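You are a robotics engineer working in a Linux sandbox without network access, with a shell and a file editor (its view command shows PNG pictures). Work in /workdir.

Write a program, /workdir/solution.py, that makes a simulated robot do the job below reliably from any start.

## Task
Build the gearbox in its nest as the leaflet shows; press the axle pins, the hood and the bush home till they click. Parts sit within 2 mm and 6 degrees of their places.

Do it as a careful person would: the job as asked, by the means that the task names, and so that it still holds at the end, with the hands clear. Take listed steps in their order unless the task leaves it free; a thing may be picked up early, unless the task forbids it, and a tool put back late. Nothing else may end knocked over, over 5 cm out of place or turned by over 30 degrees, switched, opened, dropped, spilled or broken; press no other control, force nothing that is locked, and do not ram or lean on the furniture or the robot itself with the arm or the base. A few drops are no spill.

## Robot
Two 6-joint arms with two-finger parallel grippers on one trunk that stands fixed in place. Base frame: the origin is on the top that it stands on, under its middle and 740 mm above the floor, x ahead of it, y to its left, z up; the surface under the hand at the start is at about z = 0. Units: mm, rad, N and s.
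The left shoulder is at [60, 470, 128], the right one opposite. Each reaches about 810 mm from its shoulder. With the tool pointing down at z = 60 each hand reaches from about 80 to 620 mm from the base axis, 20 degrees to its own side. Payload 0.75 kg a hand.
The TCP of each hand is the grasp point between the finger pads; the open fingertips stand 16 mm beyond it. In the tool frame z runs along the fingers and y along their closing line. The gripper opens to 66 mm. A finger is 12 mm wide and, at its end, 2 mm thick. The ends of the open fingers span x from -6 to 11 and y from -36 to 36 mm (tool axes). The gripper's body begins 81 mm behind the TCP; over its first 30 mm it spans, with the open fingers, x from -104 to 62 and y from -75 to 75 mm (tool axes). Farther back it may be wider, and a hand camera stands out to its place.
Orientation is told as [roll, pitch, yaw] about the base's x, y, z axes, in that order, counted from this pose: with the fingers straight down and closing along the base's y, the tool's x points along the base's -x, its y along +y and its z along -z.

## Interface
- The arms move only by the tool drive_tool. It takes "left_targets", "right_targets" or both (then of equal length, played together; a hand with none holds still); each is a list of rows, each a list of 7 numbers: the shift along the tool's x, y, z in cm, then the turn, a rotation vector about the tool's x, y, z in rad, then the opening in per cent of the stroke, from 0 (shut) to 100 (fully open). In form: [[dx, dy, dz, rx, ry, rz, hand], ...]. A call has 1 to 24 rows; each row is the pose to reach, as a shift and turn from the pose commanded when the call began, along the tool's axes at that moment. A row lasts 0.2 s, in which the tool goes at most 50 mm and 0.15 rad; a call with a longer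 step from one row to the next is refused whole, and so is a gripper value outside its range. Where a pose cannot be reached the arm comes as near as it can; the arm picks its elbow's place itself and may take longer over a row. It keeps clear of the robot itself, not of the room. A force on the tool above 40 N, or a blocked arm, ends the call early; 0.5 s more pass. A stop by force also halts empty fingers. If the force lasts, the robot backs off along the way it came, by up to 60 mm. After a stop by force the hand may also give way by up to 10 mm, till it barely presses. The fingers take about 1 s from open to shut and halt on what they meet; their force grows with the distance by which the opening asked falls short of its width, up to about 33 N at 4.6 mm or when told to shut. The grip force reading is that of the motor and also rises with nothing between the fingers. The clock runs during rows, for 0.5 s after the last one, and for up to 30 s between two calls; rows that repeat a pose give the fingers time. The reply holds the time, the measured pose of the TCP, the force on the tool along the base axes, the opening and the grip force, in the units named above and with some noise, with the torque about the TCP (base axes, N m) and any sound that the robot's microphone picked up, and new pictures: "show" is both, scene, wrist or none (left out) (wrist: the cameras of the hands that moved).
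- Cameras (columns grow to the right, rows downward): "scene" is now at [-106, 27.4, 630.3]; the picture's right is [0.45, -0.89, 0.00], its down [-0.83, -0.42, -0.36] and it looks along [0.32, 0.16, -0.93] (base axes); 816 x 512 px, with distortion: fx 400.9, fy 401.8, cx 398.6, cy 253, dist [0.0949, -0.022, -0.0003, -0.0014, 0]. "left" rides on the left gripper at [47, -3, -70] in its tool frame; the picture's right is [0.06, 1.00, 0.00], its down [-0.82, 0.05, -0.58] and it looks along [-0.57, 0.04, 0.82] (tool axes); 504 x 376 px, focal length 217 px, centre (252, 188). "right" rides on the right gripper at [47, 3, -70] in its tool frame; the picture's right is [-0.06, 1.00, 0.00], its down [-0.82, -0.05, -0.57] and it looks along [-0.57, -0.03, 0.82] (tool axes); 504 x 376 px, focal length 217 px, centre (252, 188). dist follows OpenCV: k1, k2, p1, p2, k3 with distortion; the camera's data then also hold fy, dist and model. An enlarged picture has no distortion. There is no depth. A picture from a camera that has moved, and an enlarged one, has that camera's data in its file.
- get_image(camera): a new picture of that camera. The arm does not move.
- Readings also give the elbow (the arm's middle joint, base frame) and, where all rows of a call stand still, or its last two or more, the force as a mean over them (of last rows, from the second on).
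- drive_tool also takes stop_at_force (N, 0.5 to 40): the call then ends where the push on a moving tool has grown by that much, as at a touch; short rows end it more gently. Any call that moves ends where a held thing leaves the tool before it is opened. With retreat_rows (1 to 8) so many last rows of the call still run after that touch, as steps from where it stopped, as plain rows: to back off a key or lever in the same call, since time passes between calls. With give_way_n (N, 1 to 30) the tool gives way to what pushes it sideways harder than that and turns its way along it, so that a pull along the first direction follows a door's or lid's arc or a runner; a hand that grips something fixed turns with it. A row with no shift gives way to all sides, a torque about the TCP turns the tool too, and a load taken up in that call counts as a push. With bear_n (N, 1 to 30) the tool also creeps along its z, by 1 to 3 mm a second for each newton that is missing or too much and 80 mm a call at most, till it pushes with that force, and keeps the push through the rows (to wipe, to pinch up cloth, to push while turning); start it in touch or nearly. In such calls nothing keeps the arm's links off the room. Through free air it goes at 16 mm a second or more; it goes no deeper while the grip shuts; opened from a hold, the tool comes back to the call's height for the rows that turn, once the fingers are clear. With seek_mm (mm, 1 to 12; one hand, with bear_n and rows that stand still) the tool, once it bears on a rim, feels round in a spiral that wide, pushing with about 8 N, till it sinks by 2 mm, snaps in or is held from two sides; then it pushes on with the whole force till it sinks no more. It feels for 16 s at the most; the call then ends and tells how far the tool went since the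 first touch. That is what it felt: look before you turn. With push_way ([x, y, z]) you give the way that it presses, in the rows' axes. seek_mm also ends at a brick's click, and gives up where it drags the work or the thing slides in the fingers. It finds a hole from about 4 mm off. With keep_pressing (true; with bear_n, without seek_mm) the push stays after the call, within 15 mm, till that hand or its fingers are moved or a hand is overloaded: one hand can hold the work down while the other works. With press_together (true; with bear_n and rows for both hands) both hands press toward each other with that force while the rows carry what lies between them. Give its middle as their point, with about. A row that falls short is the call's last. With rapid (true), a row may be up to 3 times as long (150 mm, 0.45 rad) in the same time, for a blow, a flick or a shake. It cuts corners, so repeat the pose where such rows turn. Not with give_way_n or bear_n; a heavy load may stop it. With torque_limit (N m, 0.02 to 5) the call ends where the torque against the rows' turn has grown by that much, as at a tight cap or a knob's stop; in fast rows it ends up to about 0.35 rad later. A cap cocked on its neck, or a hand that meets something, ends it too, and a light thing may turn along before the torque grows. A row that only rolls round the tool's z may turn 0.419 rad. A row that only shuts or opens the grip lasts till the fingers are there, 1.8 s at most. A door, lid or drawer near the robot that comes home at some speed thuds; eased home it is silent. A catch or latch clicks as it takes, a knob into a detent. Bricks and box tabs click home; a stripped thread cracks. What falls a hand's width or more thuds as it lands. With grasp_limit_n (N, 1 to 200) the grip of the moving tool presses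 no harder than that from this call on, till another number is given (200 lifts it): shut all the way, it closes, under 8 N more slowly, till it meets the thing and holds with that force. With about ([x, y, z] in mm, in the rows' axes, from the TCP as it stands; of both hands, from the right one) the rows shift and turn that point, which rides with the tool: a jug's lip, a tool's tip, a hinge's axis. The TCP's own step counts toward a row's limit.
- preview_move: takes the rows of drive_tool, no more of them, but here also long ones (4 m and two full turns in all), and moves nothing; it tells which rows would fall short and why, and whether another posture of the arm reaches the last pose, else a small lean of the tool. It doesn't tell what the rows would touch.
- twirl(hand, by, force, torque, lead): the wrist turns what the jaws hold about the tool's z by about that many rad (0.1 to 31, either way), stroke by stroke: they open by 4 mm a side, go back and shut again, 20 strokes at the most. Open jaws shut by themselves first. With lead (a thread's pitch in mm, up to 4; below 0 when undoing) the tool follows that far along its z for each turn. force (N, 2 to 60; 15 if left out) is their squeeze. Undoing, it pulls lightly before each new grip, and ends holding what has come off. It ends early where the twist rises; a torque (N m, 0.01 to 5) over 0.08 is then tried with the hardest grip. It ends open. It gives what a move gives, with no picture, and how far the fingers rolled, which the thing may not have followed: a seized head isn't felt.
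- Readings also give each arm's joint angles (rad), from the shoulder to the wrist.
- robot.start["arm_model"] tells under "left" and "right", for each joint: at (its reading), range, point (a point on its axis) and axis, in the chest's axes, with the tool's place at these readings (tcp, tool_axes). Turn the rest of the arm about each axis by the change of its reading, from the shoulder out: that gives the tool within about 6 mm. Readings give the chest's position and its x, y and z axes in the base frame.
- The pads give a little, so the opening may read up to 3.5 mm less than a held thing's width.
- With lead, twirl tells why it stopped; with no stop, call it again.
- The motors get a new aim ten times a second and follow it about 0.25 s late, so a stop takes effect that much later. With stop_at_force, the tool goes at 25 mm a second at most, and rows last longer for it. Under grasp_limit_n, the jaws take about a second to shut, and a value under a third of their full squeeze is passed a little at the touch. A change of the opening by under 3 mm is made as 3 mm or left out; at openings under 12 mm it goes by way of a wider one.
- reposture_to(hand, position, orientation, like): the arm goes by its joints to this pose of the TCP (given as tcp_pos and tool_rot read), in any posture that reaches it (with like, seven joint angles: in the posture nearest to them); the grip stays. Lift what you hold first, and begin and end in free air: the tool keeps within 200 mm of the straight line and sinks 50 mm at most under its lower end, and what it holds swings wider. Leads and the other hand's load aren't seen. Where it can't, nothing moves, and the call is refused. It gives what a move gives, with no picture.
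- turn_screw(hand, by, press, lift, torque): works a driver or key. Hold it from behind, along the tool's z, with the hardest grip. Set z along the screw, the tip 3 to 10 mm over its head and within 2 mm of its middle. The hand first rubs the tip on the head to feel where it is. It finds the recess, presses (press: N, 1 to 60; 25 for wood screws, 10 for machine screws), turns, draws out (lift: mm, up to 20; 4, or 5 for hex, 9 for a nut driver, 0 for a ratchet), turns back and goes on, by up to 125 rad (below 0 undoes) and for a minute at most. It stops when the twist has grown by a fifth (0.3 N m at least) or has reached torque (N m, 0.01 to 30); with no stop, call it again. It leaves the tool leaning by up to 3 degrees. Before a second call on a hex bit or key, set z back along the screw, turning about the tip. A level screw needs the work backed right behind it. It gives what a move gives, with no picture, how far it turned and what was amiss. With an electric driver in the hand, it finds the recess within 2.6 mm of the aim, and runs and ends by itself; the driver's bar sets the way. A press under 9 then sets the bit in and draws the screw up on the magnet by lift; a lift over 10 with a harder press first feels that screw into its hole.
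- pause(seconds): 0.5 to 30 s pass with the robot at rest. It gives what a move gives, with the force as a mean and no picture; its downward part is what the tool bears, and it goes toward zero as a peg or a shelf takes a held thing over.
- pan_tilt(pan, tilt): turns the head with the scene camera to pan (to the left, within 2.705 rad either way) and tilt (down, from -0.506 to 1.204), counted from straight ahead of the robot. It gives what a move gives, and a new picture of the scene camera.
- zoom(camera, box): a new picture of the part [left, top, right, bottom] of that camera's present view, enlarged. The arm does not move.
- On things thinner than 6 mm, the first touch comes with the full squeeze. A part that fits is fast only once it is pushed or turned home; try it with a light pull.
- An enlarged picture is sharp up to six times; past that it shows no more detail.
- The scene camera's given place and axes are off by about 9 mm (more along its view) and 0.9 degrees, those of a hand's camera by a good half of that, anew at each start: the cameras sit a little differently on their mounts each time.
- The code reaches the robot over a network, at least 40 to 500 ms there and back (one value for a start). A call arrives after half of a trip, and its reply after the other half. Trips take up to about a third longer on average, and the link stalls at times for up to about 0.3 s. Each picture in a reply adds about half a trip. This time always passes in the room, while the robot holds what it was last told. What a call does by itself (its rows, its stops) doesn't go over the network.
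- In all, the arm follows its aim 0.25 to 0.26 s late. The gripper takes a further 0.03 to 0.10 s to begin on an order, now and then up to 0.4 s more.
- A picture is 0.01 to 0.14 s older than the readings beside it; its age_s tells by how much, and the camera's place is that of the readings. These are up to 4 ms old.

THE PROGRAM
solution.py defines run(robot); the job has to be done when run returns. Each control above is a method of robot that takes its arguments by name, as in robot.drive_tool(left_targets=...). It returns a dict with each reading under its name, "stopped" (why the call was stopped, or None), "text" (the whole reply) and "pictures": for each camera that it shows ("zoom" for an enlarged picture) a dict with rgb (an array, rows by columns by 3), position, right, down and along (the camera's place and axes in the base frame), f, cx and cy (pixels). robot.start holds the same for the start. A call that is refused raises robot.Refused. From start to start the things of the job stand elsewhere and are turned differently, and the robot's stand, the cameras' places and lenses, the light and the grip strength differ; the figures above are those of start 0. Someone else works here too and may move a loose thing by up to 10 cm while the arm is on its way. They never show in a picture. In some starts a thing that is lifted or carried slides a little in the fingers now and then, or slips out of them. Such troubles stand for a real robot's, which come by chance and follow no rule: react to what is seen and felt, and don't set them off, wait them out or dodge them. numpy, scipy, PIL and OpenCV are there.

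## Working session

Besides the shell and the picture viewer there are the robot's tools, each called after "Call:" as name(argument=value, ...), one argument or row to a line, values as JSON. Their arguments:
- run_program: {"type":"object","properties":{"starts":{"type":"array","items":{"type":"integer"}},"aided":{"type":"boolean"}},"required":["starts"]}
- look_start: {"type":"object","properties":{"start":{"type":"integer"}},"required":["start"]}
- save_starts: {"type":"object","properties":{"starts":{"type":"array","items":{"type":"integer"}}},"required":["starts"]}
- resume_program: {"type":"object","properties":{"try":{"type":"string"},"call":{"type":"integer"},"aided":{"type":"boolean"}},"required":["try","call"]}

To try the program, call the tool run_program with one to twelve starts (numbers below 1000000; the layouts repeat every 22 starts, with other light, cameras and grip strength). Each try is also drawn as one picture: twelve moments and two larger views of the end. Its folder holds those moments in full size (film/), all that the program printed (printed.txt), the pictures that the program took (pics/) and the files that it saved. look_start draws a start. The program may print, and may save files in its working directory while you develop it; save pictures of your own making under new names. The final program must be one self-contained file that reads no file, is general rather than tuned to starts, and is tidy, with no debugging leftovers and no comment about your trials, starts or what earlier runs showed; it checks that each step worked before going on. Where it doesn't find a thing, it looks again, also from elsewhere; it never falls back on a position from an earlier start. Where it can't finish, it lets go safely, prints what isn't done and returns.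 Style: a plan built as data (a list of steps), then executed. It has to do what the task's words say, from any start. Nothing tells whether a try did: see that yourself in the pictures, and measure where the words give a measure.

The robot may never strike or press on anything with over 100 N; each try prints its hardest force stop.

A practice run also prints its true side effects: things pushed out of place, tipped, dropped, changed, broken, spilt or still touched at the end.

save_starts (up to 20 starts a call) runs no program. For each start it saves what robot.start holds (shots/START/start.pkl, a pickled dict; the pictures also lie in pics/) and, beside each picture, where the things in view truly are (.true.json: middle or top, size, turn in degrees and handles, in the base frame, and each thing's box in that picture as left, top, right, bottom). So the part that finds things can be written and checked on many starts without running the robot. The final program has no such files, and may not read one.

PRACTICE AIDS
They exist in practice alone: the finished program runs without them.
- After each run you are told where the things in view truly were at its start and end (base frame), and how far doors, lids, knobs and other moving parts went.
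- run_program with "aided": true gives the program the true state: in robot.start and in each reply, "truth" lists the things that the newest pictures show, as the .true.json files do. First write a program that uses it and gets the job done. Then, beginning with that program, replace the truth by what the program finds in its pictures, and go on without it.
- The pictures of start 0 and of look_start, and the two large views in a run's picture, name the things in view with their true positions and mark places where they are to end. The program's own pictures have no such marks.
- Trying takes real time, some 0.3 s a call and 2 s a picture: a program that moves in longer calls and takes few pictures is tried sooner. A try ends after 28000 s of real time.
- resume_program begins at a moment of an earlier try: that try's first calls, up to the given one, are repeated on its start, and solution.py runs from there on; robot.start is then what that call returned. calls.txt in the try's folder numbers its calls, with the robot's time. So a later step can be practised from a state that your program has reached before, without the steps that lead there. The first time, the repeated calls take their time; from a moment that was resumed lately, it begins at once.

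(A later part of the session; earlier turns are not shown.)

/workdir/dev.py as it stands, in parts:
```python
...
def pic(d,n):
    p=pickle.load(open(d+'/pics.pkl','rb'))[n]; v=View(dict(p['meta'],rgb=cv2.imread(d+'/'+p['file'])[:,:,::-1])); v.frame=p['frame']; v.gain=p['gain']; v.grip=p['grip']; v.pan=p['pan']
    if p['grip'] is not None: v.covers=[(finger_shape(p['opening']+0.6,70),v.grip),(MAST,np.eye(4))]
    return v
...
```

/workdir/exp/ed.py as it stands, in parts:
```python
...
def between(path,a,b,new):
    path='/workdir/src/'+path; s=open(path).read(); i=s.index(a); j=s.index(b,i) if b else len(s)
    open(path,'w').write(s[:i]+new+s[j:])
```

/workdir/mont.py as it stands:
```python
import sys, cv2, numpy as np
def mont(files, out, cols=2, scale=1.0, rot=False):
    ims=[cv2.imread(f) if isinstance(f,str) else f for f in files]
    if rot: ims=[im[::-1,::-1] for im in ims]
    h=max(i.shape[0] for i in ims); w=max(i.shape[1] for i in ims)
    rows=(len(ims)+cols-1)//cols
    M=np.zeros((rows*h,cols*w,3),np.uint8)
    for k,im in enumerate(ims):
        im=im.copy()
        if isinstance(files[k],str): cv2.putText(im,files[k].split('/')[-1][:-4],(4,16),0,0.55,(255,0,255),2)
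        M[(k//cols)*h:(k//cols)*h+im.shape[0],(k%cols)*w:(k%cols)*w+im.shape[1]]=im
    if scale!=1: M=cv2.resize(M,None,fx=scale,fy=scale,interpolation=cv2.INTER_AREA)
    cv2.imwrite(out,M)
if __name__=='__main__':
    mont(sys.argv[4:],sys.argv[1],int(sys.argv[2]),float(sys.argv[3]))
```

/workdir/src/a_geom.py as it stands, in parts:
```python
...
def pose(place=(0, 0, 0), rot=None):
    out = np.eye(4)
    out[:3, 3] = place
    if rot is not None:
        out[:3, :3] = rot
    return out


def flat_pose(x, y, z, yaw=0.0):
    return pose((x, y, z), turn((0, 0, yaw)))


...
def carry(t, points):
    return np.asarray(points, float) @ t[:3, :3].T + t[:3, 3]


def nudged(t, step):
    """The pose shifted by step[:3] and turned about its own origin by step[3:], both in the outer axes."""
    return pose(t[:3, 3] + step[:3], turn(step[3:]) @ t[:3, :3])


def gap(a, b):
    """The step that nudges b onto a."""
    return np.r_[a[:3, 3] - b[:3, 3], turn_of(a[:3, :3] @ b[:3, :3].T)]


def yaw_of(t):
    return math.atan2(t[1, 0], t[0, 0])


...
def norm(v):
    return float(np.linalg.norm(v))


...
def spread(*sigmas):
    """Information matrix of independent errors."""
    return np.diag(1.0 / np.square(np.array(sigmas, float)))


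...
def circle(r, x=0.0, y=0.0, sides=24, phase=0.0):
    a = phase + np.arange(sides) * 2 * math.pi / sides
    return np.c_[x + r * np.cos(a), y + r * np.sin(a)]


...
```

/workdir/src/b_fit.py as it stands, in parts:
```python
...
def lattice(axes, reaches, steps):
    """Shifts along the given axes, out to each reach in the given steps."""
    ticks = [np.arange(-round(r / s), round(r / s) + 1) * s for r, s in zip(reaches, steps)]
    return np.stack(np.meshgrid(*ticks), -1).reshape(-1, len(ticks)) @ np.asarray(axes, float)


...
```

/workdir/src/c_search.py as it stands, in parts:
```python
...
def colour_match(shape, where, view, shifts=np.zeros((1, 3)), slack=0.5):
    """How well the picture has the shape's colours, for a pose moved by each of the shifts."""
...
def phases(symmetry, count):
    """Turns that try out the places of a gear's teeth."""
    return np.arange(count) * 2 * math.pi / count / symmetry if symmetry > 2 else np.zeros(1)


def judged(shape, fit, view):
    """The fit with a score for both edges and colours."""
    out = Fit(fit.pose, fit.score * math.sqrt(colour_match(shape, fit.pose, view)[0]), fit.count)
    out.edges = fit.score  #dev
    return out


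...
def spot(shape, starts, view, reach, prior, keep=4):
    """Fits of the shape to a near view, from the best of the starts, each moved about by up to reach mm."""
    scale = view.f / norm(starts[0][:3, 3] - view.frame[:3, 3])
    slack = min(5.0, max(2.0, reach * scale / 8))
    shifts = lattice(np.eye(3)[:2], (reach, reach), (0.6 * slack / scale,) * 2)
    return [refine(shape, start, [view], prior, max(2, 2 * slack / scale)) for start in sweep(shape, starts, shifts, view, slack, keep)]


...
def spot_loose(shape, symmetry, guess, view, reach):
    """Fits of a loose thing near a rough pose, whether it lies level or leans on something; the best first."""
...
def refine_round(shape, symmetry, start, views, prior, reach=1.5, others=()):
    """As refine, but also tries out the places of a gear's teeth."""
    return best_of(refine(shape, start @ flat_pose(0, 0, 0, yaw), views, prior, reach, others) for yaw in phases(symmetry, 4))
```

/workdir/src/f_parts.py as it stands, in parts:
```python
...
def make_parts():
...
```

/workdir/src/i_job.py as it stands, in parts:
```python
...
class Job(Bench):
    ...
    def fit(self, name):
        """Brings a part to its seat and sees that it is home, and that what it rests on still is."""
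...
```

```bash
cd /workdir && cat src/f_parts.py src/g_room.py src/h_grasp.py; cat dev.py exp/show.py exp/ed.py; ls exp runs
```

```text
# ---------------------------------------------------------------- the parts and their seats


class Part:
    """A part, how it is held and where it goes; poses of seats are in the housing's frame.

    hold is the height of the fingertips on the part and width the opening that it gives. symmetry is how many
    turns of the part look alike (0 for a plain round one). Heights over the seat: at gates the part passes
    something loosely, at entry it meets its fit, and below catch it is surely in it. on names what it rests on.
    """

    def __init__(self, name, shape, seat, hold, width, symmetry, entry, catch, gates=(), click=False, on=None, rest=3.0, lean=0.63):
        self.name, self.shape, self.seat, self.hold, self.width = name, shape, pose(seat), hold, width
        self.symmetry, self.entry, self.catch, self.gates = symmetry, entry, catch, gates
        self.click, self.on, self.rest, self.lean = click, on, rest, lean
        self.round = symmetry not in (1, 2)
        self.pin = name.startswith("pin")
        self.long = shape.radius > 50
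        self.opening = min(STROKE, width + 13)
        self.span = min(90, 2 * shape.radius + 22)
        self.pose = self.fell = None
        self.placed = self.clicked = self.seated = False

    def fills(self, opening):
        """Whether shut jaws that read this opening have the part between them."""
        return max(self.width - 4.5, 1.2) < opening < self.width + 1.5

    def turns(self):
        """The turns about its axis that leave the part as it is."""
        count = 24 if self.round else self.symmetry
        return [flat_pose(0, 0, 0, 2 * math.pi * k / count) for k in range(count)]

    def holds(self):
        """Poses of the grip on the part, each with how awkward it is."""
        out = []
        for shift in (0, -7, 7, -25, 25, -42, 42) if self.long else (0,):
            height = max(self.hold, 4.8) if abs(shift) > 7 else self.hold
            for pitch in np.arange(-3, 4) * 0.21:
                for yaw in (0,) if self.round else (0, math.pi / self.symmetry):
                    if abs(pitch) <= self.lean + 0.01:
                        grip = downward((shift, 0, height + 4.5 * abs(math.sin(pitch))), yaw) @ pose(rot=turn((0, pitch, 0)))
                        out.append((grip, 1.5 * abs(pitch / self.lean) + abs(shift) / 15 + 1.5 * (abs(shift) > 7)))
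        return out

    def top(self):
        """The part as fingertips that press on its top meet it."""
        top = copy.copy(self)
        top.hold, top.lean = self.shape.high[2], 0.42
        top.opening = 0.0 if self.pin else min(self.width - 6.5, 40)
        return top

    def outline(self):
        """Points that bound the part."""
        return box_points(*zip(self.shape.low, self.shape.high), (7 if self.long else 2, 3, 2))


def make_parts():
    parts = [
        Part("housing", housing_shape(), (0, 0, 0), 2.5, 57.8, 1, 5.9, 2.6),
        Part("motor", motor_shape(), (*POCKET, FLOOR), 7.5, 20.0, 1, 5.6, 2.5),
        Part("driver board", driver_shape(), np.mean(STUDS, 0), 6.0, 12.1, 2, 5.1, 2.5),
        Part("output gear", output_gear_shape(), OUTPUT, 9.0, 14.0, 36, 8.4, 5.5),
        Part("hood", hood_shape(), (0, 0, RIM), 8.0, 58.0, 1, 2.0, 3.2, (14.8,), click=True),
        Part("bush", bush_shape(), (*OUTPUT[:2], RIM + HOOD_HEIGHT - 2.5), 4.5, 25.0, 0, 13.1, 3.5, click=True, on="hood", lean=0.42),
    ]
    gears = [("white gear", 26, WHITE), ("yellow gear", 28, YELLOW), ("red gear", 30, RED)]
    for k, ((x, y, z), (name, teeth, colour)) in enumerate(zip(AXLES, gears)):
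        pin, depth, free = "pin %d" % (k + 1), z - FLOOR, FLOOR + 24 - z
        parts.append(Part(pin, PIN, (x, y, FLOOR), 15.5, 4.0, 0, depth, min(depth - 1.5, 7.3), click=True, lean=0.42))
        parts.append(Part(name, gear_shape(teeth, colour), (x, y, z), 4.8, 13.0, teeth, free, free - 3.5, on=pin, rest=13.0, lean=0.42))
    return {part.name: part for part in parts}


# ---------------------------------------------------------------- room to move

CRUISE = 58.0


def box_points(xs, ys, zs, counts):
    return np.stack(np.meshgrid(*(np.linspace(*ends, n) for ends, n in zip((xs, ys, zs), counts))), -1).reshape(-1, 3)


GRIPPER = np.vstack([
    box_points((-33, 28), (-75, 75), (-115, -97), (3, 7, 2)),
    box_points((30, 59), (-12, 12), (-112, -95), (2, 2, 2)),
    box_points((-106, -60), (-24, 24), (-160, -125), (2, 3, 2)),
    box_points((-25, 25), (-30, 30), (-215, -140), (2, 2, 3)),
])


def finger_points(opening, heights, across):
    return np.array([(x, side * (opening / 2 + min(1.6 + 0.46 * h, 24)), -h) for h in heights for side in (1, -1)
                     for x in np.linspace(-min(5 + 0.343 * h, 28), min(5 + 0.25 * h, 26), across)])


def placed(poses, points):
    """The points carried by each of the poses."""
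    poses = np.asarray(poses)
    return points @ poses[:, :3, :3].transpose(0, 2, 1) + poses[:, None, :3, 3]


def from_column(points, centre, radius, height):
    out, up = np.linalg.norm(points[..., :2] - centre, axis=-1) - radius, points[..., 2] - height
    return np.hypot(np.maximum(out, 0), np.maximum(up, 0)) + np.minimum(np.maximum(out, up), 0)


def facing(grip):
    """The way that a hand's camera looks over the top."""
    return math.atan2(-grip[0, 1], grip[1, 1])


def bearing(hand, place):
    return math.atan2(place[1] - hand.base[1], place[0] - hand.base[0])


def twist(hand, grip):
    """How far the hand is turned from facing away from its shoulder."""
    return wrap(facing(grip) - bearing(hand, grip[:3, 3]))


def between(hand, start, goal, place, share):
    """A grip at a place, with so much of the turn from start to goal done the way that the wrist allows."""
    leans = [downward((0, 0, 0), facing(t))[:3, :3].T @ t[:3, :3] for t in (start, goal)]
    yaw = bearing(hand, place) + twist(hand, start) * (1 - share) + twist(hand, goal) * share
    return downward(place, yaw) @ pose(rot=leans[0] @ turn(share * turn_of(leans[0].T @ leans[1])))


class Room:
    """The large things that a hand must keep clear of."""

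    def __init__(self):
        self.leaflet = None

    def distance(self, points):
        x, y, z = np.moveaxis(points, -1, 0)
        gaps = [from_column(points, 0, 51, 52), from_column(points, 0, 33, 102), x + 330]
        gaps.append(np.hypot(x + MAST_LEAN * np.maximum(z - 100, 0), y) * 0.95 - 20)
        for base in ((60, 470), (60, -470)):
            gaps += [from_column(points, base, 112, 88), from_column(points, base, 45, 260)]
        if self.leaflet is not None:
            x, y, z = np.moveaxis(carry(inv(self.leaflet), points), -1, 0)
            gaps.append(np.max([x * math.sin(LEAFLET_SLOPE) + z * math.cos(LEAFLET_SLOPE), np.abs(y) - 210, z - 265], 0) - 6)
        return np.min(gaps, 0)

    def clearance(self, grips, opening, load=np.zeros((0, 3))):
        """For each pose of the grip, the least distance of the hand and its load from the room."""
        body = placed(grips, GRIPPER)
        rest = placed(grips, np.vstack([finger_points(opening, range(0, 81, 16), 3), load]))
        return np.min([self.distance(body).min(1), body[..., 2].min(1) - 32, self.distance(rest).min(1)], 0)

    def route(self, hand, start, goal, opening, load):
        """Poses from start to goal, by the shortest way round the room's things."""
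        ends = self.clearance([start, goal], opening, load)
        a, b = start[:3, 3], goal[:3, 3]
        corners = [np.r_[x, y * hand.sign, (a[2] + b[2]) / 2] for x in range(-60, 300, 50) for y in range(-40, 320, 50)]
        ways = [((a + b) / 2, 0.5)] + [(corner, share) for corner in corners for share in (0.5, 0.0, 1.0)]
        ways.sort(key=lambda way: round(norm(way[0] - a) + norm(way[0] - b) + 40 * abs(way[1] - 0.5)))
        swing = abs(twist(hand, goal) - twist(hand, start))
        best, least = None, np.inf
        for via, share in ways:
            path = []
            for p, q, s, t in ((a, via, 0.0, share), (via, b, share, 1.0)):
                count = int(max(norm(q - p) / 30, swing * (t - s) / 0.15)) + 1
                path += [between(hand, start, goal, p + (q - p) * k / count, s + (t - s) * k / count) for k in range(1, count + 1)]
            wanted = np.minimum(20, np.min([end - 1 + 0.08 * np.linalg.norm(np.array(path)[:, :3, 3] - p, axis=1) for end, p in zip(ends, (a, b))], 0))
            clear = self.clearance(path, opening, load)
            short = (wanted - clear).max()
            if short <= 0:
                return path
            if short < least and clear.min() > min(3, ends.min() - 1):
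                best, least = path, short
        if best is None:
            raise Setback("the %s hand has no clear way there" % hand.side)
        return best


# ---------------------------------------------------------------- choosing how to take a part


class Grasp:
    """pick is the grip's pose in the part's frame as it lies, and hold the one that the shut jaws will give."""

    def __init__(self, hand, hold, pick, seat, cost):
        self.hand, self.hold, self.pick, self.seat, self.cost = hand, hold, pick, seat, cost


def cruising(grip, load=np.zeros((0, 3))):
    """The grip raised till it and its load pass over everything on the top."""
    return raised(grip, max(0.0, CRUISE - min([grip[2, 3], *carry(grip, load)[:, 2]])))


class Planner:
    def __init__(self, robot, hands, room):
        self.robot, self.hands, self.room = robot, hands, room

    def strain(self, hand, grips, opening, clutter, care=1.5):
        """How awkward each pose of the grip is; infinite where there is no room for it."""
        grips = np.array(grips)
        clear = np.min([self.room.clearance(grips + pose(height * UP) - np.eye(4), opening) for height in (0, 25, 55)], 0)
        tips = placed(grips, np.vstack([finger_points(o, (2.5, 4.5, 7, 10, 14, 18, 23), 6) for o in (opening, opening - 4)]))
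        near = np.minimum(clutter.query(tips, distance_upper_bound=4)[0], tips[..., 2] - 1).min(1)
        reach = np.linalg.norm(placed(grips, np.array([[0, 0, -200.0]]))[:, 0, :2] - hand.base, axis=1)
        twists = np.abs([twist(hand, grip) for grip in grips])
        cost = np.square(np.maximum(20 - clear, 0) / 5) + care * np.square(np.maximum(3.5 - near, 0))
        cost += np.square(np.arccos(-np.maximum(grips[:, 2, 2], -1)) / 0.4) + 0.3 * twists ** 2 + (twists / 2.6) ** 8
        cost += np.square(np.maximum(reach - 500, 0) / 25)
        return np.where((clear > 2) & (reach < 600) & (twists < 2.95), cost, np.inf)

    def reaches(self, hand, grip, opening):
        """Whether the arm gets to a pose and a little way round it."""
        try:
            way = self.room.route(hand, cruising(hand.grip), cruising(grip), opening, np.zeros((0, 3)))
            way += [raised(cruising(grip), 20)] + [nudged(grip, np.r_[x, y, 0, 0, 0, 0.02 * x]) for x, y in ((0, 0), (3, 0), (0, 3), (-3, 0), (0, -3))]
            path = hand.angles_along(way, 0.06)
            path = path[:-7:len(path) // 17 + 1] + path[-7:]
            return "fall short" not in self.robot.preview_move(**hand.rows_for(path, opening))["text"]
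        except (Setback, self.robot.Refused):
            return False

    def choose(self, part, clutter, seat=None, hands=None):
        """The easiest grasp of a part among the clutter; with a seat, one that also serves to put it there."""
        options, turns = [], part.turns()
        rolls = [pose(rot=turn((roll, 0, 0))) for roll in ((0,) if part.round or part.long else (0, -0.17, 0.17, -0.3, 0.3))]
        for hand in hands or self.hands:
            for hold, cost in part.holds():
                picks = [(t @ hold, t @ hold @ roll) for t in turns for roll in rolls]
                taking = self.strain(hand, [part.pose @ pick for _, pick in picks], part.opening, clutter)
                taking += np.tile([(norm(turn_of(roll[:3, :3])) / 0.13) ** 2 for roll in rolls], len(turns))
                putting = np.zeros(1)
                if seat is not None and np.isfinite(taking).any():
                    putting = self.strain(hand, [seat @ t @ hold for t in turns], part.width + 5, clutter, 1.5 if part.round else 0.2)
                for i in np.argsort(taking)[:3]:
                    for j in np.argsort(putting)[:3]:
                        goal = None if seat is None else seat @ turns[j] @ hold
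                        options.append(Grasp(hand, *picks[i], goal, cost + taking[i] + putting[j]))
        verdicts = {}
        for grasp in sorted(options, key=lambda option: option.cost)[:30]:
            ends = [(part.pose @ grasp.pick, part.opening)] + [(grasp.seat, part.width + 5)] * (seat is not None)
            for grip, opening in ends if np.isfinite(grasp.cost) else []:
                key = (grasp.hand.side, grip.round(2).tobytes())
                if key not in verdicts:
                    verdicts[key] = self.reaches(grasp.hand, grip, opening)
                if not verdicts[key]:
                    break
            else:
                return grasp if np.isfinite(grasp.cost) else None
        return None
import sys, glob, pickle, json, os, time
sys.path.insert(0,'/workdir/exp')
note=mark=note_view=lambda *a:None
DEG=__import__("numpy").array([1,1,1,57.3,57.3,57.3])
for _f in sorted(glob.glob('/workdir/src/*.py')):
    exec(compile(open(_f).read(),_f,'exec'))
from mont import mont
from plot import plot
np.set_printoptions(suppress=True,precision=2,linewidth=170)
def load_pics(d):
    P=pickle.load(open(d+'/pics.pkl','rb'))
    for p in P:
        if os.path.exists(d+'/'+p['file']): p['view']=View(dict(p['meta'],rgb=cv2.imread(d+'/'+p['file'])[:,:,::-1]))
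    return P
def pic(d,n):
    p=pickle.load(open(d+'/pics.pkl','rb'))[n]; v=View(dict(p['meta'],rgb=cv2.imread(d+'/'+p['file'])[:,:,::-1])); v.frame=p['frame']; v.gain=p['gain']; v.grip=p['grip']; v.pan=p['pan']
    if p['grip'] is not None: v.covers=[(finger_shape(p['opening']+0.6,70),v.grip),(MAST,np.eye(4))]
    return v
def load_pic(f):
    m=json.load(open(f[:-4]+'.json')); return View(dict(m,rgb=cv2.imread(f)[:,:,::-1]))
def overlay(view,items,scale=1,gamma=1,crop=None,col=((0,0,255),(0,255,255),(255,0,255),(255,255,0)),pitch=3):
    im=view.rgb[:,:,::-1]
    if gamma!=1: im=(255*(im/255.)**gamma).astype(np.uint8)
    im=cv2.resize(im,None,fx=scale,fy=scale,interpolation=cv2.INTER_CUBIC)
    for k,(sh,T) in enumerate(items):
        e,s=edge_points(sh,T,view,pitch/scale*2,[i for j,i in enumerate(items) if j!=k],most=3000)
        if len(e)==0: continue
        px=view.project(carry(T,sh.a[e]+s[:,None]*(sh.b[e]-sh.a[e])))[0]
        for p in (px+0.5)*scale-0.5: cv2.circle(im,(int(round(p[0]*16)),int(round(p[1]*16))),10,col[k%len(col)],-1,cv2.LINE_AA,4)
    if crop: im=im[int(crop[1]*scale):int(crop[3]*scale),int(crop[0]*scale):int(crop[2]*scale)]
    return im
def grid(view,crop,scale=4,gamma=1,step=20):
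    im=view.rgb[crop[1]:crop[3],crop[0]:crop[2],::-1]
    if gamma!=1: im=(255*(im/255.)**gamma).astype(np.uint8)
    im=cv2.resize(im,None,fx=scale,fy=scale,interpolation=cv2.INTER_CUBIC)
    for u in range((crop[0]//step+1)*step,crop[2],step):
        x=int((u-crop[0]+.5)*scale); cv2.line(im,(x,0),(x,8),(0,0,255)); cv2.putText(im,str(u),(x-12,20),0,0.4,(0,0,255))
    for u in range((crop[1]//step+1)*step,crop[3],step):
        x=int((u-crop[1]+.5)*scale); cv2.line(im,(0,x),(8,x),(0,0,255)); cv2.putText(im,str(u),(10,x+4),0,0.4,(0,0,255))
    return im
def bundle(build,par,free,obs,rounds=(3,2,1.2,0.8,0.8),verbose=True,others=lambda o:()):
    """obs: list of dict(views=[..], T=pose). Fits shape parameters and every pose."""
    par=dict(par)
    for sig in rounds:
        cache={}
        def get(kw):
            key=tuple(sorted(kw.items()))
            if key not in cache:
                sh=build(**par,**kw); ds=[]
                for k in free:
                    q=dict(par); q[k]+=1e-3; s2=build(**q,**kw); ds.append(((s2.a-sh.a)/1e-3,(s2.b-sh.b)/1e-3))
                cache[key]=sh,ds
            return cache[key]
        n=len(free); H=np.eye(n)*0.5; g=np.zeros(n); keep=[]; sc=[]
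        for o in obs:
            Hp=spread(50,50,50,.3,.3,.3); gp=np.zeros(6)
            if 'prior' in o: Hp=o['prior'].copy(); gp=Hp@gap(o['T0'],o['T'])
            B=np.zeros((6,n)); tot=0;cnt=0
            for v in o['views']:
                sh,ds=get(getattr(v,'kw',{}))
                s=sig*(2 if v.f>600 and sig>1 else 1.3 if v.f>600 else 1)
                pr=Probe(sh,o['T'],v,max(4,3*s),others(o),pitch=3,most=1200)
                if not pr.count: continue
                w,m,J,b=pr.match(o['T'],s); w=w/s**2; tot+=b.sum();cnt+=pr.count
                bp=J[:,:3]@o['T'][:3,:3]
                Js=np.array([((da[pr.edge]*(1-pr.share[:,None])+db[pr.edge]*pr.share[:,None])*bp).sum(1) for da,db in ds]).T.reshape(len(w),n)
                Hp+=J.T@(J*w[:,None]); gp+=J.T@(w*m); B+=J.T@(Js*w[:,None]); H+=Js.T@(Js*w[:,None]); g+=Js.T@(w*m)
            Hi=np.linalg.inv(Hp); H-=B.T@Hi@B; g-=B.T@Hi@gp; keep.append((Hi,gp,B)); sc.append(tot/max(cnt,1)); o['score']=sc[-1]
        d=np.linalg.solve(H,g) if n else np.zeros(0)
        for k,x in zip(free,d): par[k]+=x
        for o,(Hi,gp,B) in zip(obs,keep): o['T']=nudged(o['T'],Hi@(gp-B@d))
    if verbose: print('score',np.round(np.mean(sc),3),' '.join(f'{k}={par[k]:.2f}({s:.2f})' for k,s in zip(free,np.sqrt(np.diag(np.linalg.inv(H))))))
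    return par

def tool_of(r,side): return pose(r[side+'_tcp_pos'],Rotation.from_euler('xyz',r[side+'_tool_rot']).as_matrix()@TOOL_DOWN)

def calib(P):
    """give every picture its calibrated frame (zoom pictures share the pose of the full picture's camera)"""
    for p in P:
        p['view'].frame=p['frame']
    return P
def tri(P,T,*obs):
    A=np.zeros((3,3));b=np.zeros(3)
    for i,u,v in obs:
        V=P[i]['view']; d=unit(V.rays(np.array([u,v],float))); M=np.eye(3)-np.outer(d,d); A+=M; b+=M@V.frame[:3,3]
    x=np.linalg.solve(A,b)
    return carry(inv(T),x), [round(norm(P[i]['view'].project(x)[0]-[u,v]),1) for i,u,v in obs]
def lev(P,T,i,z,*uv):
    V=P[i]['view']; f=V.frame; V.frame=inv(T)@f; out=V.on_level(np.array(uv,float),z); V.frame=f; return out
from dev import *
# usage: show.py run n1 n2 ...  (prefix o = with overlay of the fit that used it)
d=glob.glob('runs/*'+sys.argv[1])[-1] if not sys.argv[1].startswith('runs') else sys.argv[1]
d=sorted(glob.glob('runs/*'+sys.argv[1]))[-1]
P=pickle.load(open(d+'/pics.pkl','rb')); F=pickle.load(open(d+'/fits.pkl','rb')); parts=make_parts()
SH={n:p.shape for n,p in parts.items()}; SH.update(nest=NEST,rack=RACK,assembly=parts['housing'].shape)
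ims=[]
for a in sys.argv[2:]:
    n=int(a.lstrip('o')); v=pic(d,n); items=[]
    if a[0]=='o':
        for f in F:
            if n in [k for k,_ in f['views']]: items=[(SH[k],T) for k,T in f['items']]
    im=overlay(v,items,1,0.65,pitch=4)
    if im.shape[1]>600: im=cv2.resize(im,None,fx=504/im.shape[1],fy=504/im.shape[1],interpolation=cv2.INTER_AREA)
    cv2.putText(im,a,(4,16),0,0.55,(255,0,255),2); ims.append(im)
mont(ims,'v/a.png',3 if len(ims)>4 else 2)
def sub(path, *pairs):
    path='/workdir/src/'+path; s=open(path).read()
    for a,b in zip(pairs[::2],pairs[1::2]):
        assert s.count(a)==1,(path,s.count(a),a)
        s=s.replace(a,b)
    open(path,'w').write(s)
def between(path,a,b,new):
    path='/workdir/src/'+path; s=open(path).read(); i=s.index(a); j=s.index(b,i) if b else len(s)
    open(path,'w').write(s[:i]+new+s[j:])
exp:
armerr.py
base.py
cal3.py
det0.py
det1.py
devlog.py
e1.py
e10.py
e11.py
e12.py
e13.py
e2.py
e3.py
e4.py
e5.py
e6.py
e7.py
e8.py
e9.py
ed.py
fing.py
fing2.py
fing3.py
housing.pkl
housing.py
housing2.pkl
housing3.pkl
housing3.py
kin.py
look.py
look2.py
nest.pkl
nest.py
parts.py
plan0.py
plot.py
q.py
show.py
t.py

runs:
002_start1
004_start3
005_start3
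006_start3
007_start3
008_start3
009_start3
010_start3
011_start3
012_start3
013_start3
014_start3
015_start3
016_start3
017_start3
018_start3
019_start3
020_start22
020_start23
020_start24
020_start25
020_start26
020_start27
020_start28
020_start29
020_start30
020_start31
020_start32
020_start33
021_start44
021_start45
021_start46
021_start47
021_start48
021_start49
021_start50
021_start51
021_start52
021_start53
021_start54
022_start44
023_start44
024_start66
024_start67
024_start68
024_start69
```

View /workdir/start0/pics/000_scene.png

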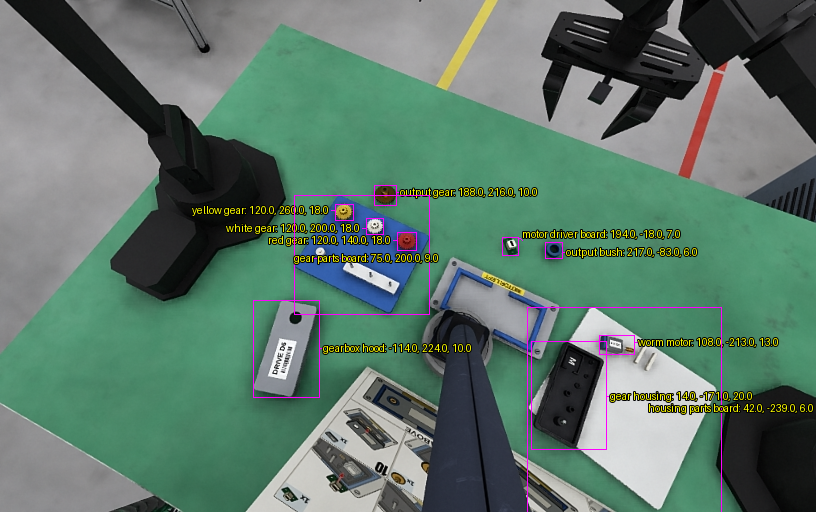

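```bash
cd /workdir && grep -v "settle\|creep" runs/024_start67/out.txt | cut -c1-220 | sed -n 1,140p | grep -n "sight\|search\|SETBACK\|==" ; ./r exp/show.py 024_start67 o144 o145 146 147
```

```text
1:== find the nest call 0 clock 0.0
2:  search nest [0.58 0.58] [119.15  16.5    6.78] 90.17 1.24
15:== find the parts call 56 clock 98.9
16:  search housing [0.57 0.63] [ 157.93 -164.62    4.73] 167.57 1.76
17:  search motor [0.45 0.43] [  66.04 -332.16    2.55] 49.13 10.21
18:  search driver board [0.62 0.58] [100.72 -32.07   2.05] -8.17 0.24
19:  search output gear [0.52 0.51] [120.36  88.3    5.91] 4.69 0.64
20:  search hood [0.8  0.31] [-30.5  282.41  -5.68] -114.25 1.42
21:  search bush [0.76 0.79] [ 229.96 -244.8     1.73] -0.33 3.54
22:  search white gear [0.65 0.66] [171.72 203.22   9.11] 3.93 2.0
23:  search yellow gear [0.59 0.62] [174.13 262.29  10.17] 9.7 1.83
24:  search red gear [0.49 0.45] [168.47 143.24  10.34] 3.17 1.32
25:== clear the nest call 58 clock 101.8
28:  sight driver board [0.64 0.64 0.63] 0.78 0.6 [ 96.79 -31.05  13.76] 0.33 [-3.93  1.02 11.72  0.21  0.5  -0.34] pic 42
35:  sight output gear [0.49 0.48 0.48] 0.71 0.6 [119.02  87.84  14.37] 0.3 [-1.34 -0.46  8.46  0.87  0.23  0.08] pic 48
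40:== set the housing into the nest call 177 clock 230.0
42:  sight housing [0.5 0.5 0.5] 0.66 0.48 [ 155.21 -166.35    4.71] 0.76 [-2.71 -1.73 -0.02  0.75 -1.2   0.31] pic 54
53:== press the first axle pin home call 213 clock 278.2
54:  search rack of pins [0.9  0.92] [ 90.61 172.98   0.92] 86.86 1.25
56:  sight rack 0.81 pin 0.85 [ 89.62 172.11   3.41] [-0.92 -0.89  1.93  1.41  0.2   0.16] pic 84
69:== press the second axle pin home call 272 clock 351.6
71:  sight rack 0.85 pin 0.83 [ 89.39 172.89   3.36] [-0.24  0.79 -0.06  0.32  0.92 -0.17] pic 94
85:== press the third axle pin home call 307 clock 396.3
87:  sight rack 0.69 pin 0.84 [ 89.25 172.87   3.48] [-0.05 -0.03 -0.27 -0.34  0.41 -0.14] pic 104
106:== lay the motor into its pocket call 360 clock 469.9
109:  sight motor [0.42 0.41 0.4 ] 0.76 0.54 [  65.74 -329.71    2.61] 13.63 [-0.3   2.46  0.07  3.36 -0.69  1.31] pic 118
115:  sight motor [0.56 0.56 0.56] 0.8 0.67 [ 291.16 -199.33   -0.02] 0.62 [ 0.95 -0.11  0.54  0.19 -1.28  1.33] pic 124
126:== set the driver board on its studs call 433 clock 563.4
128:  sight driver board [0.69 0.69 0.69] 0.83 0.66 [233.14 -24.47   0.1 ] 0.18 [ 2.02  0.74 -0.34  0.96 -0.85  0.19] pic 134
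139:== put the white gear on its pin call 472 clock 618.1[ WARN:0@0.297] global loadsave.cpp:275 findDecoder imread_('runs/024_start67/p146.jpg'): can't open/read file: check file path/integrity
Traceback (most recent call last):
  File "/workdir/exp/show.py", line 9, in <module>
    n=int(a.lstrip('o')); v=pic(d,n); items=[]
                            ~~~^^^^^
  File "/workdir/dev.py", line 16, in pic
    p=pickle.load(open(d+'/pics.pkl','rb'))[n]; v=View(dict(p['meta'],rgb=cv2.imread(d+'/'+p['file'])[:,:,::-1])); v.frame=p['frame']; v.gain=p['gain']; v.grip=p['grip']; v.pan=p['pan']
                                                                          ~~~~~~~~~~~~~~~~~~~~~~~~~~~^^^^^^^^^^
TypeError: 'NoneType' object is not subscriptable
```

```bash
cd /workdir && grep -h "sight .*gear" runs/02[234]*/out.txt | cut -c1-200; ./r exp/show.py 024_start67 o144 o145; cat > /tmp/p.py <<'E'
from dev import *
for d in sorted(glob.glob('runs/02[234]*')):
    F=pickle.load(open(d+'/fits.pkl','rb'))
    print(d,[(f['items'][0][0][:3],f['views'][0][0]) for f in F if f['tag']=='sight' and f['views']])
E
./r /tmp/p.py
```

```text
  sight output gear [0.49 0.48 0.48] 0.71 0.6 [119.02  87.84  14.37] 0.3 [-1.34 -0.46  8.46  0.87  0.23  0.08] pic 48
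  sight white gear [0.22 0.22 0.22] 0.24 0.17 [173.07 204.44  -1.02] 9.13 [  1.36   1.21 -10.13   1.52 -10.28  17.51] pic 144
  sight white gear [0.64 0.63 0.63] 0.88 0.78 [170.73 203.74  11.77] 0.1 [-0.69  0.38  1.67  0.69 -1.19  0.3 ] pic 166
  sight yellow gear [0.6  0.58 0.49] 0.86 0.71 [173.75 264.51  11.23] 0.19 [-0.38  2.21  1.07  1.26 -1.48  0.08] pic 182
  sight red gear [0.47 0.21 0.12] 0.84 0.65 [167.67 144.68  12.15] 0.12 [-0.8   1.44  1.8   0.36  1.16 11.89] pic 192
  sight output gear [0.48 0.47 0.47] 0.74 0.65 [235.12  51.78  -0.34] 0.17 [ 0.36  0.47 -1.21  0.36 -0.45 10.03] pic 202
runs/022_start44 []
runs/023_start44 []
runs/024_start66 [('hou', 41), ('mot', 104), ('mot', 125), ('mot', 131), ('mot', 137), ('mot', 143)]
runs/024_start67 [('dri', 42), ('out', 48), ('hou', 54), ('mot', 118), ('mot', 124), ('dri', 134), ('whi', 144), ('whi', 166), ('yel', 182), ('red', 192), ('out', 202), ('hoo', 216), ('hoo', 222), ('hoo', 228), ('hoo', 234), ('hoo', 240)]
runs/024_start68 [('hou', 41), ('mot', 100), ('mot', 106)]
runs/024_start69 [('hou', 40), ('mot', 98)]
```

View /workdir/v/a.png

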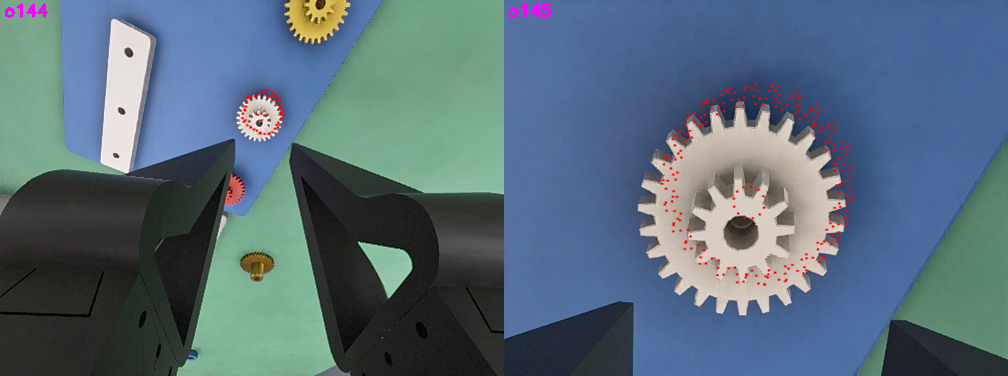

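```bash
cd /workdir && cat > /tmp/p.py <<'E'
from ed import *
between('c_search.py','def spot_loose','def refine_round','''def spot_loose(shape, symmetry, guess, view, reach):
    """Fits of a loose thing near a rough pose, whether it lies level or leans on something; the best first."""
    yaws = np.arange(-2, 3) * 2.0 / shape.radius if symmetry in (1, 2) else phases(symmetry, 3)
    middle, lean, prior = carry(guess, shape.middle), min(0.33, 9 / shape.radius), spread(20, 20, 6, 0.1, 0.1, 0.2)
    level = [flat_pose(*middle[:2], z + shape.middle[2], yaw_of(guess)) for z in (1, 7, 13)]
    leaning = [pose(middle, guess[:3, :3])] + [nudged(level[1], np.r_[0, 0, 0, x, y, 0]) for x, y in circle(lean, sides=6)]
    fits, shifts = [], lattice(np.eye(3)[:2], (reach, reach), (0.7, 0.7))
    for group in (level, leaning):
        fits += spot(shape, [t @ pose(-shape.middle) @ flat_pose(0, 0, 0, yaw) for t in group for yaw in yaws], view, reach, prior)
    for start in (t @ pose(-shape.middle) for t in level + leaning if symmetry not in (1, 2)):
        shift = shifts[np.argmax(colour_match(shape, start, view, shifts, 1.5))]
        fits.append(refine_round(shape, symmetry, nudged(start, np.r_[shift, 0, 0, 0]), [view], prior, 1.5))
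    return sorted((judged(shape, fit, view) for fit in fits), key=lambda fit: -fit.score)


''')
E
./r /tmp/p.py; cat > /tmp/t.py <<'E'
from dev import *
d='runs/024_start67'; F=pickle.load(open(d+'/fits.pkl','rb')); parts=make_parts(); rs=np.random.RandomState(1)
for f in F:
    if f['tag']!='sight' or not f['views']: continue
    name,T=f['items'][0]; n=f['views'][0][0]
    if n>216: continue
    p=parts[name]; v=pic(d,n)
    if n==144: T=flat_pose(170.7,203.7,11.8)
    out=[];t=time.time()
    for k in range(6):
        g=nudged(T,np.r_[rs.randn(2)*5,rs.randn()*4,rs.randn(2)*0.03,rs.randn()*(1 if p.round else 1.5/p.shape.radius)])
        fits=spot_loose(p.shape,p.symmetry,g,v,20); e=gap(fits[0].pose,T)
        out.append('%.2f/%.1f'%(fits[0].score,norm(e[:3])))
    print(name,n,out,round((time.time()-t)/6,1))
E
./r /tmp/t.py
```

```text
driver board 42 ['0.64/0.2', '0.63/0.2', '0.63/0.1', '0.63/0.1', '0.64/0.1', '0.64/0.2'] 0.2
output gear 48 ['0.46/0.3', '0.47/0.3', '0.49/0.2', '0.45/0.3', '0.48/0.2', '0.48/0.2'] 0.6
housing 54 ['0.50/0.1', '0.49/0.1', '0.50/0.1', '0.50/0.1', '0.50/0.1', '0.50/0.1'] 0.4
motor 118 ['0.41/0.8', '0.41/1.7', '0.41/0.8', '0.42/1.0', '0.41/1.6', '0.42/1.4'] 0.2
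motor 124 ['0.56/1.0', '0.56/0.8', '0.56/0.4', '0.55/0.7', '0.56/0.9', '0.56/0.2'] 0.2
driver board 134 ['0.68/0.6', '0.68/0.7', '0.68/0.8', '0.68/0.7', '0.69/0.9', '0.69/0.7'] 0.2
white gear 144 ['0.66/1.6', '0.65/0.6', '0.66/0.2', '0.66/0.2', '0.65/0.8', '0.65/0.2'] 0.5
white gear 166 ['0.64/0.9', '0.65/0.2', '0.65/0.5', '0.66/1.3', '0.65/1.0', '0.65/0.4'] 0.5
yellow gear 182 ['0.58/0.2', '0.59/0.9', '0.60/0.7', '0.59/0.4', '0.61/0.4', '0.57/1.4'] 0.5
red gear 192 ['0.44/0.4', '0.48/1.4', '0.46/2.9', '0.45/1.9', '0.44/0.5', '0.49/2.1'] 0.5
output gear 202 ['0.48/0.2', '0.49/0.4', '0.48/0.3', '0.48/0.4', '0.50/0.4', '0.49/0.5'] 0.6
hood 216 ['0.70/0.4', '0.70/0.4', '0.70/0.4', '0.70/0.4', '0.70/0.4', '0.70/0.4'] 0.3
```

```bash
cd /workdir && ./build exp/devlog.py
```

```text
(no output)
```

Call:
run_program(
  starts=[88,90,91,92],
)

```text
start 88: the program ran to its end; ended at 561 s after 461 calls; force stops 0; side effects: none; picture: runs/025_start88/film.png
truly, at the start (base frame, mm): gear housing middle [14.0, -171.0, 20.0], turned 179.0 degrees; white gear middle [120.0, 200.0, 18.0], turned 90.0 degrees; yellow gear middle [120.0, 260.0, 18.0], turned 90.0 degrees; red gear middle [120.0, 140.0, 18.0], turned 90.0 degrees; output gear middle [188.0, 216.0, 10.0], turned -162.0 degrees; worm motor middle [108.0, -213.0, 13.0], turned -78.0 degrees; motor driver board middle [194.0, -18.0, 7.0], turned 44.0 degrees; gearbox hood middle [-114.0, 224.0, 10.0], turned 16.0 degrees; output bush middle [217.0, -83.0, 6.0], turned -90.0 degrees; gear parts board middle [75.0, 200.0, 9.0], turned 90.0 degrees; housing parts board middle [42.0, -239.0, 6.0], turned 79.0 degrees
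truly, at the end (base frame, mm): gear housing middle [176.0, -27.0, 13.0], turned 156.0 degrees; yellow gear middle [120.0, 260.0, 18.0], turned 90.0 degrees; red gear middle [120.0, 140.0, 18.0], turned 90.0 degrees; output gear middle [188.0, 216.0, 10.0], turned -162.0 degrees; worm motor middle [247.0, -10.0, 8.0], turned -115.0 degrees; gearbox hood middle [-114.0, 224.0, 10.0], turned 16.0 degrees; output bush middle [239.0, -94.0, 6.0], turned -91.0 degrees; gear parts board middle [74.0, 200.0, 9.0], turned 90.0 degrees; housing parts board middle [42.0, -239.0, 6.0], turned 79.0 degrees
Setback: the pin 1 is not in its seat
Setback: the pin 1 is not in its seat
Setback: the pin 1 is not in its seat
Setback: the pin 1 is not in its seat
Setback: the pin 1 is not in its seat
Not done: put the white gear on its pin; put the yellow gear on its pin; put the red gear on its pin; put the output gear on its shaft; press the hood home; press the bush home

start 90: the program ran to its end; ended at 501 s after 509 calls; force stops 0; side effects: none; picture: runs/025_start90/film.png
truly, at the start (base frame, mm): gear housing middle [189.0, -81.0, 18.0], turned -11.0 degrees; white gear middle [227.0, 273.0, 18.0], turned 116.0 degrees; yellow gear middle [201.0, 327.0, 18.0], turned 116.0 degrees; red gear middle [252.0, 219.0, 18.0], turned 116.0 degrees; output gear middle [-167.0, 278.0, 10.0], turned -92.0 degrees; worm motor middle [72.0, -267.0, 9.0], turned 73.0 degrees; motor driver board middle [74.0, -99.0, 12.0], turned 44.0 degrees; gearbox hood middle [-47.0, 317.0, 10.0], turned 67.0 degrees; output bush middle [-35.0, 91.0, 6.0], turned 97.0 degrees; gear parts board middle [186.0, 254.0, 9.0], turned 116.0 degrees
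truly, at the end (base frame, mm): gear housing middle [80.0, 70.0, 23.0], turned 90.0 degrees; white gear middle [226.0, 273.0, 18.0], turned 116.0 degrees; yellow gear middle [200.0, 327.0, 18.0], turned 116.0 degrees; red gear middle [252.0, 219.0, 18.0], turned 116.0 degrees; worm motor middle [212.0, 15.0, 10.0], turned 49.0 degrees; motor driver board middle [74.0, -99.0, 12.0], turned 44.0 degrees; axle pin middle [72.0, 55.0, 23.0], turned 75.0 degrees; axle pin middle [82.0, 73.0, 23.0], turned 90.0 degrees; axle pin middle [72.0, 91.0, 23.0], turned 90.0 degrees; output bush middle [-35.0, 91.0, 6.0], turned 97.0 degrees; gear parts board middle [185.0, 253.0, 9.0], turned 116.0 degrees; housing parts board middle [58.0, -158.0, 6.0], turned 88.0 degrees
Setback: the motor slipped out of the fingers
Setback: the motor is not where it was
Setback: the motor is not where it was
Setback: the motor is not where it was
Setback: the motor is not where it was
Not done: lay the motor into its pocket; set the driver board on its studs; put the white gear on its pin; put the yellow gear on its pin; put the red gear on its pin; put the output gear on its shaft; press the hood home; press the bush home

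start 91: the program ran to its end; ended at 631 s after 484 calls; force stops 0; side effects: none; picture: runs/025_start91/film.png
truly, at the start (base frame, mm): gear housing middle [64.0, -153.0, 20.0], turned -16.0 degrees; white gear middle [179.0, 237.0, 18.0], turned 89.0 degrees; yellow gear middle [180.0, 297.0, 18.0], turned 89.0 degrees; red gear middle [179.0, 177.0, 18.0], turned 89.0 degrees; output gear middle [235.0, 41.0, 10.0], turned -130.0 degrees; worm motor middle [265.0, -186.0, 8.0], turned -15.0 degrees; motor driver board middle [179.0, -360.0, 7.0], turned 15.0 degrees; gearbox hood middle [-48.0, 186.0, 10.0], turned 37.0 degrees; output bush middle [306.0, -284.0, 6.0], turned -47.0 degrees; housing parts board middle [100.0, -220.0, 6.0], turned 85.0 degrees; gear parts board middle [134.0, 237.0, 9.0], turned 89.0 degrees
truly, at the end (base frame, mm): gear housing middle [130.0, 20.0, 23.0], turned 90.0 degrees; white gear middle [122.0, 4.0, 20.0], turned 69.0 degrees; yellow gear middle [180.0, 296.0, 18.0], turned 89.0 degrees; red gear middle [179.0, 176.0, 18.0], turned 90.0 degrees; output gear middle [235.0, 41.0, 10.0], turned -130.0 degrees; worm motor middle [140.0, -15.0, 19.0], turned 90.0 degrees; motor driver board middle [116.0, -24.0, 23.0], turned 90.0 degrees; axle pin middle [122.0, 4.0, 23.0], turned 90.0 degrees; axle pin middle [132.0, 22.0, 23.0], turned 102.0 degrees; axle pin middle [122.0, 40.0, 23.0], turned 76.0 degrees; gearbox hood middle [-48.0, 186.0, 10.0], turned 37.0 degrees; output bush middle [306.0, -284.0, 6.0], turned -47.0 degrees; gear parts board middle [134.0, 236.0, 9.0], turned 89.0 degrees; housing parts board middle [100.0, -220.0, 6.0], turned 85.0 degrees
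Setback: the pin 1 is not in its seat
Setback: the pin 1 is not in its seat
Setback: the pin 1 is not in its seat
Setback: the pin 1 is not in its seat
Setback: the pin 1 is not in its seat
Not done: put the white gear on its pin; put the yellow gear on its pin; put the red gear on its pin; put the output gear on its shaft; press the hood home; press the bush home

start 92: the program ran to its end; ended at 482 s after 415 calls; force stops 0; side effects: none; picture: runs/025_start92/film.png
truly, at the start (base frame, mm): gear housing middle [31.0, -176.0, 20.0], turned 164.0 degrees; white gear middle [167.0, 213.0, 18.0], turned 82.0 degrees; yellow gear middle [175.0, 272.0, 18.0], turned 82.0 degrees; red gear middle [158.0, 154.0, 18.0], turned 82.0 degrees; output gear middle [256.0, 102.0, 10.0], turned -34.0 degrees; worm motor middle [223.0, 34.0, 8.0], turned -54.0 degrees; motor driver board middle [309.0, -34.0, 7.0], turned -85.0 degrees; gearbox hood middle [-116.0, 233.0, 10.0], turned 89.0 degrees; output bush middle [278.0, -271.0, 6.0], turned -48.0 degrees; housing parts board middle [122.0, -181.0, 6.0], turned 93.0 degrees; gear parts board middle [122.0, 219.0, 9.0], turned 82.0 degrees
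truly, at the end (base frame, mm): gear housing middle [130.0, 20.0, 23.0], turned 90.0 degrees; white gear middle [121.0, 5.0, 20.0], turned 9.0 degrees; yellow gear middle [174.0, 271.0, 18.0], turned 82.0 degrees; red gear middle [157.0, 152.0, 18.0], turned 82.0 degrees; output gear middle [256.0, 102.0, 10.0], turned -34.0 degrees; worm motor middle [138.0, -15.0, 19.0], turned 90.0 degrees; motor driver board middle [115.0, -24.0, 23.0], turned -90.0 degrees; axle pin middle [121.0, 5.0, 23.0], turned 72.0 degrees; axle pin middle [132.0, 23.0, 23.0], turned 89.0 degrees; axle pin middle [122.0, 41.0, 23.0], turned 90.0 degrees; gearbox hood middle [-116.0, 233.0, 10.0], turned 89.0 degrees; output bush middle [278.0, -271.0, 6.0], turned -48.0 degrees; gear parts board middle [121.0, 217.0, 9.0], turned 82.0 degrees; housing parts board middle [122.0, -181.0, 6.0], turned 93.0 degrees
Setback: the pin 1 is not in its seat
Setback: the pin 1 is not in its seat
Setback: the pin 1 is not in its seat
Setback: the pin 1 is not in its seat
Setback: the pin 1 is not in its seat
Not done: put the white gear on its pin; put the yellow gear on its pin; put the red gear on its pin; put the output gear on its shaft; press the hood home; press the bush home
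```

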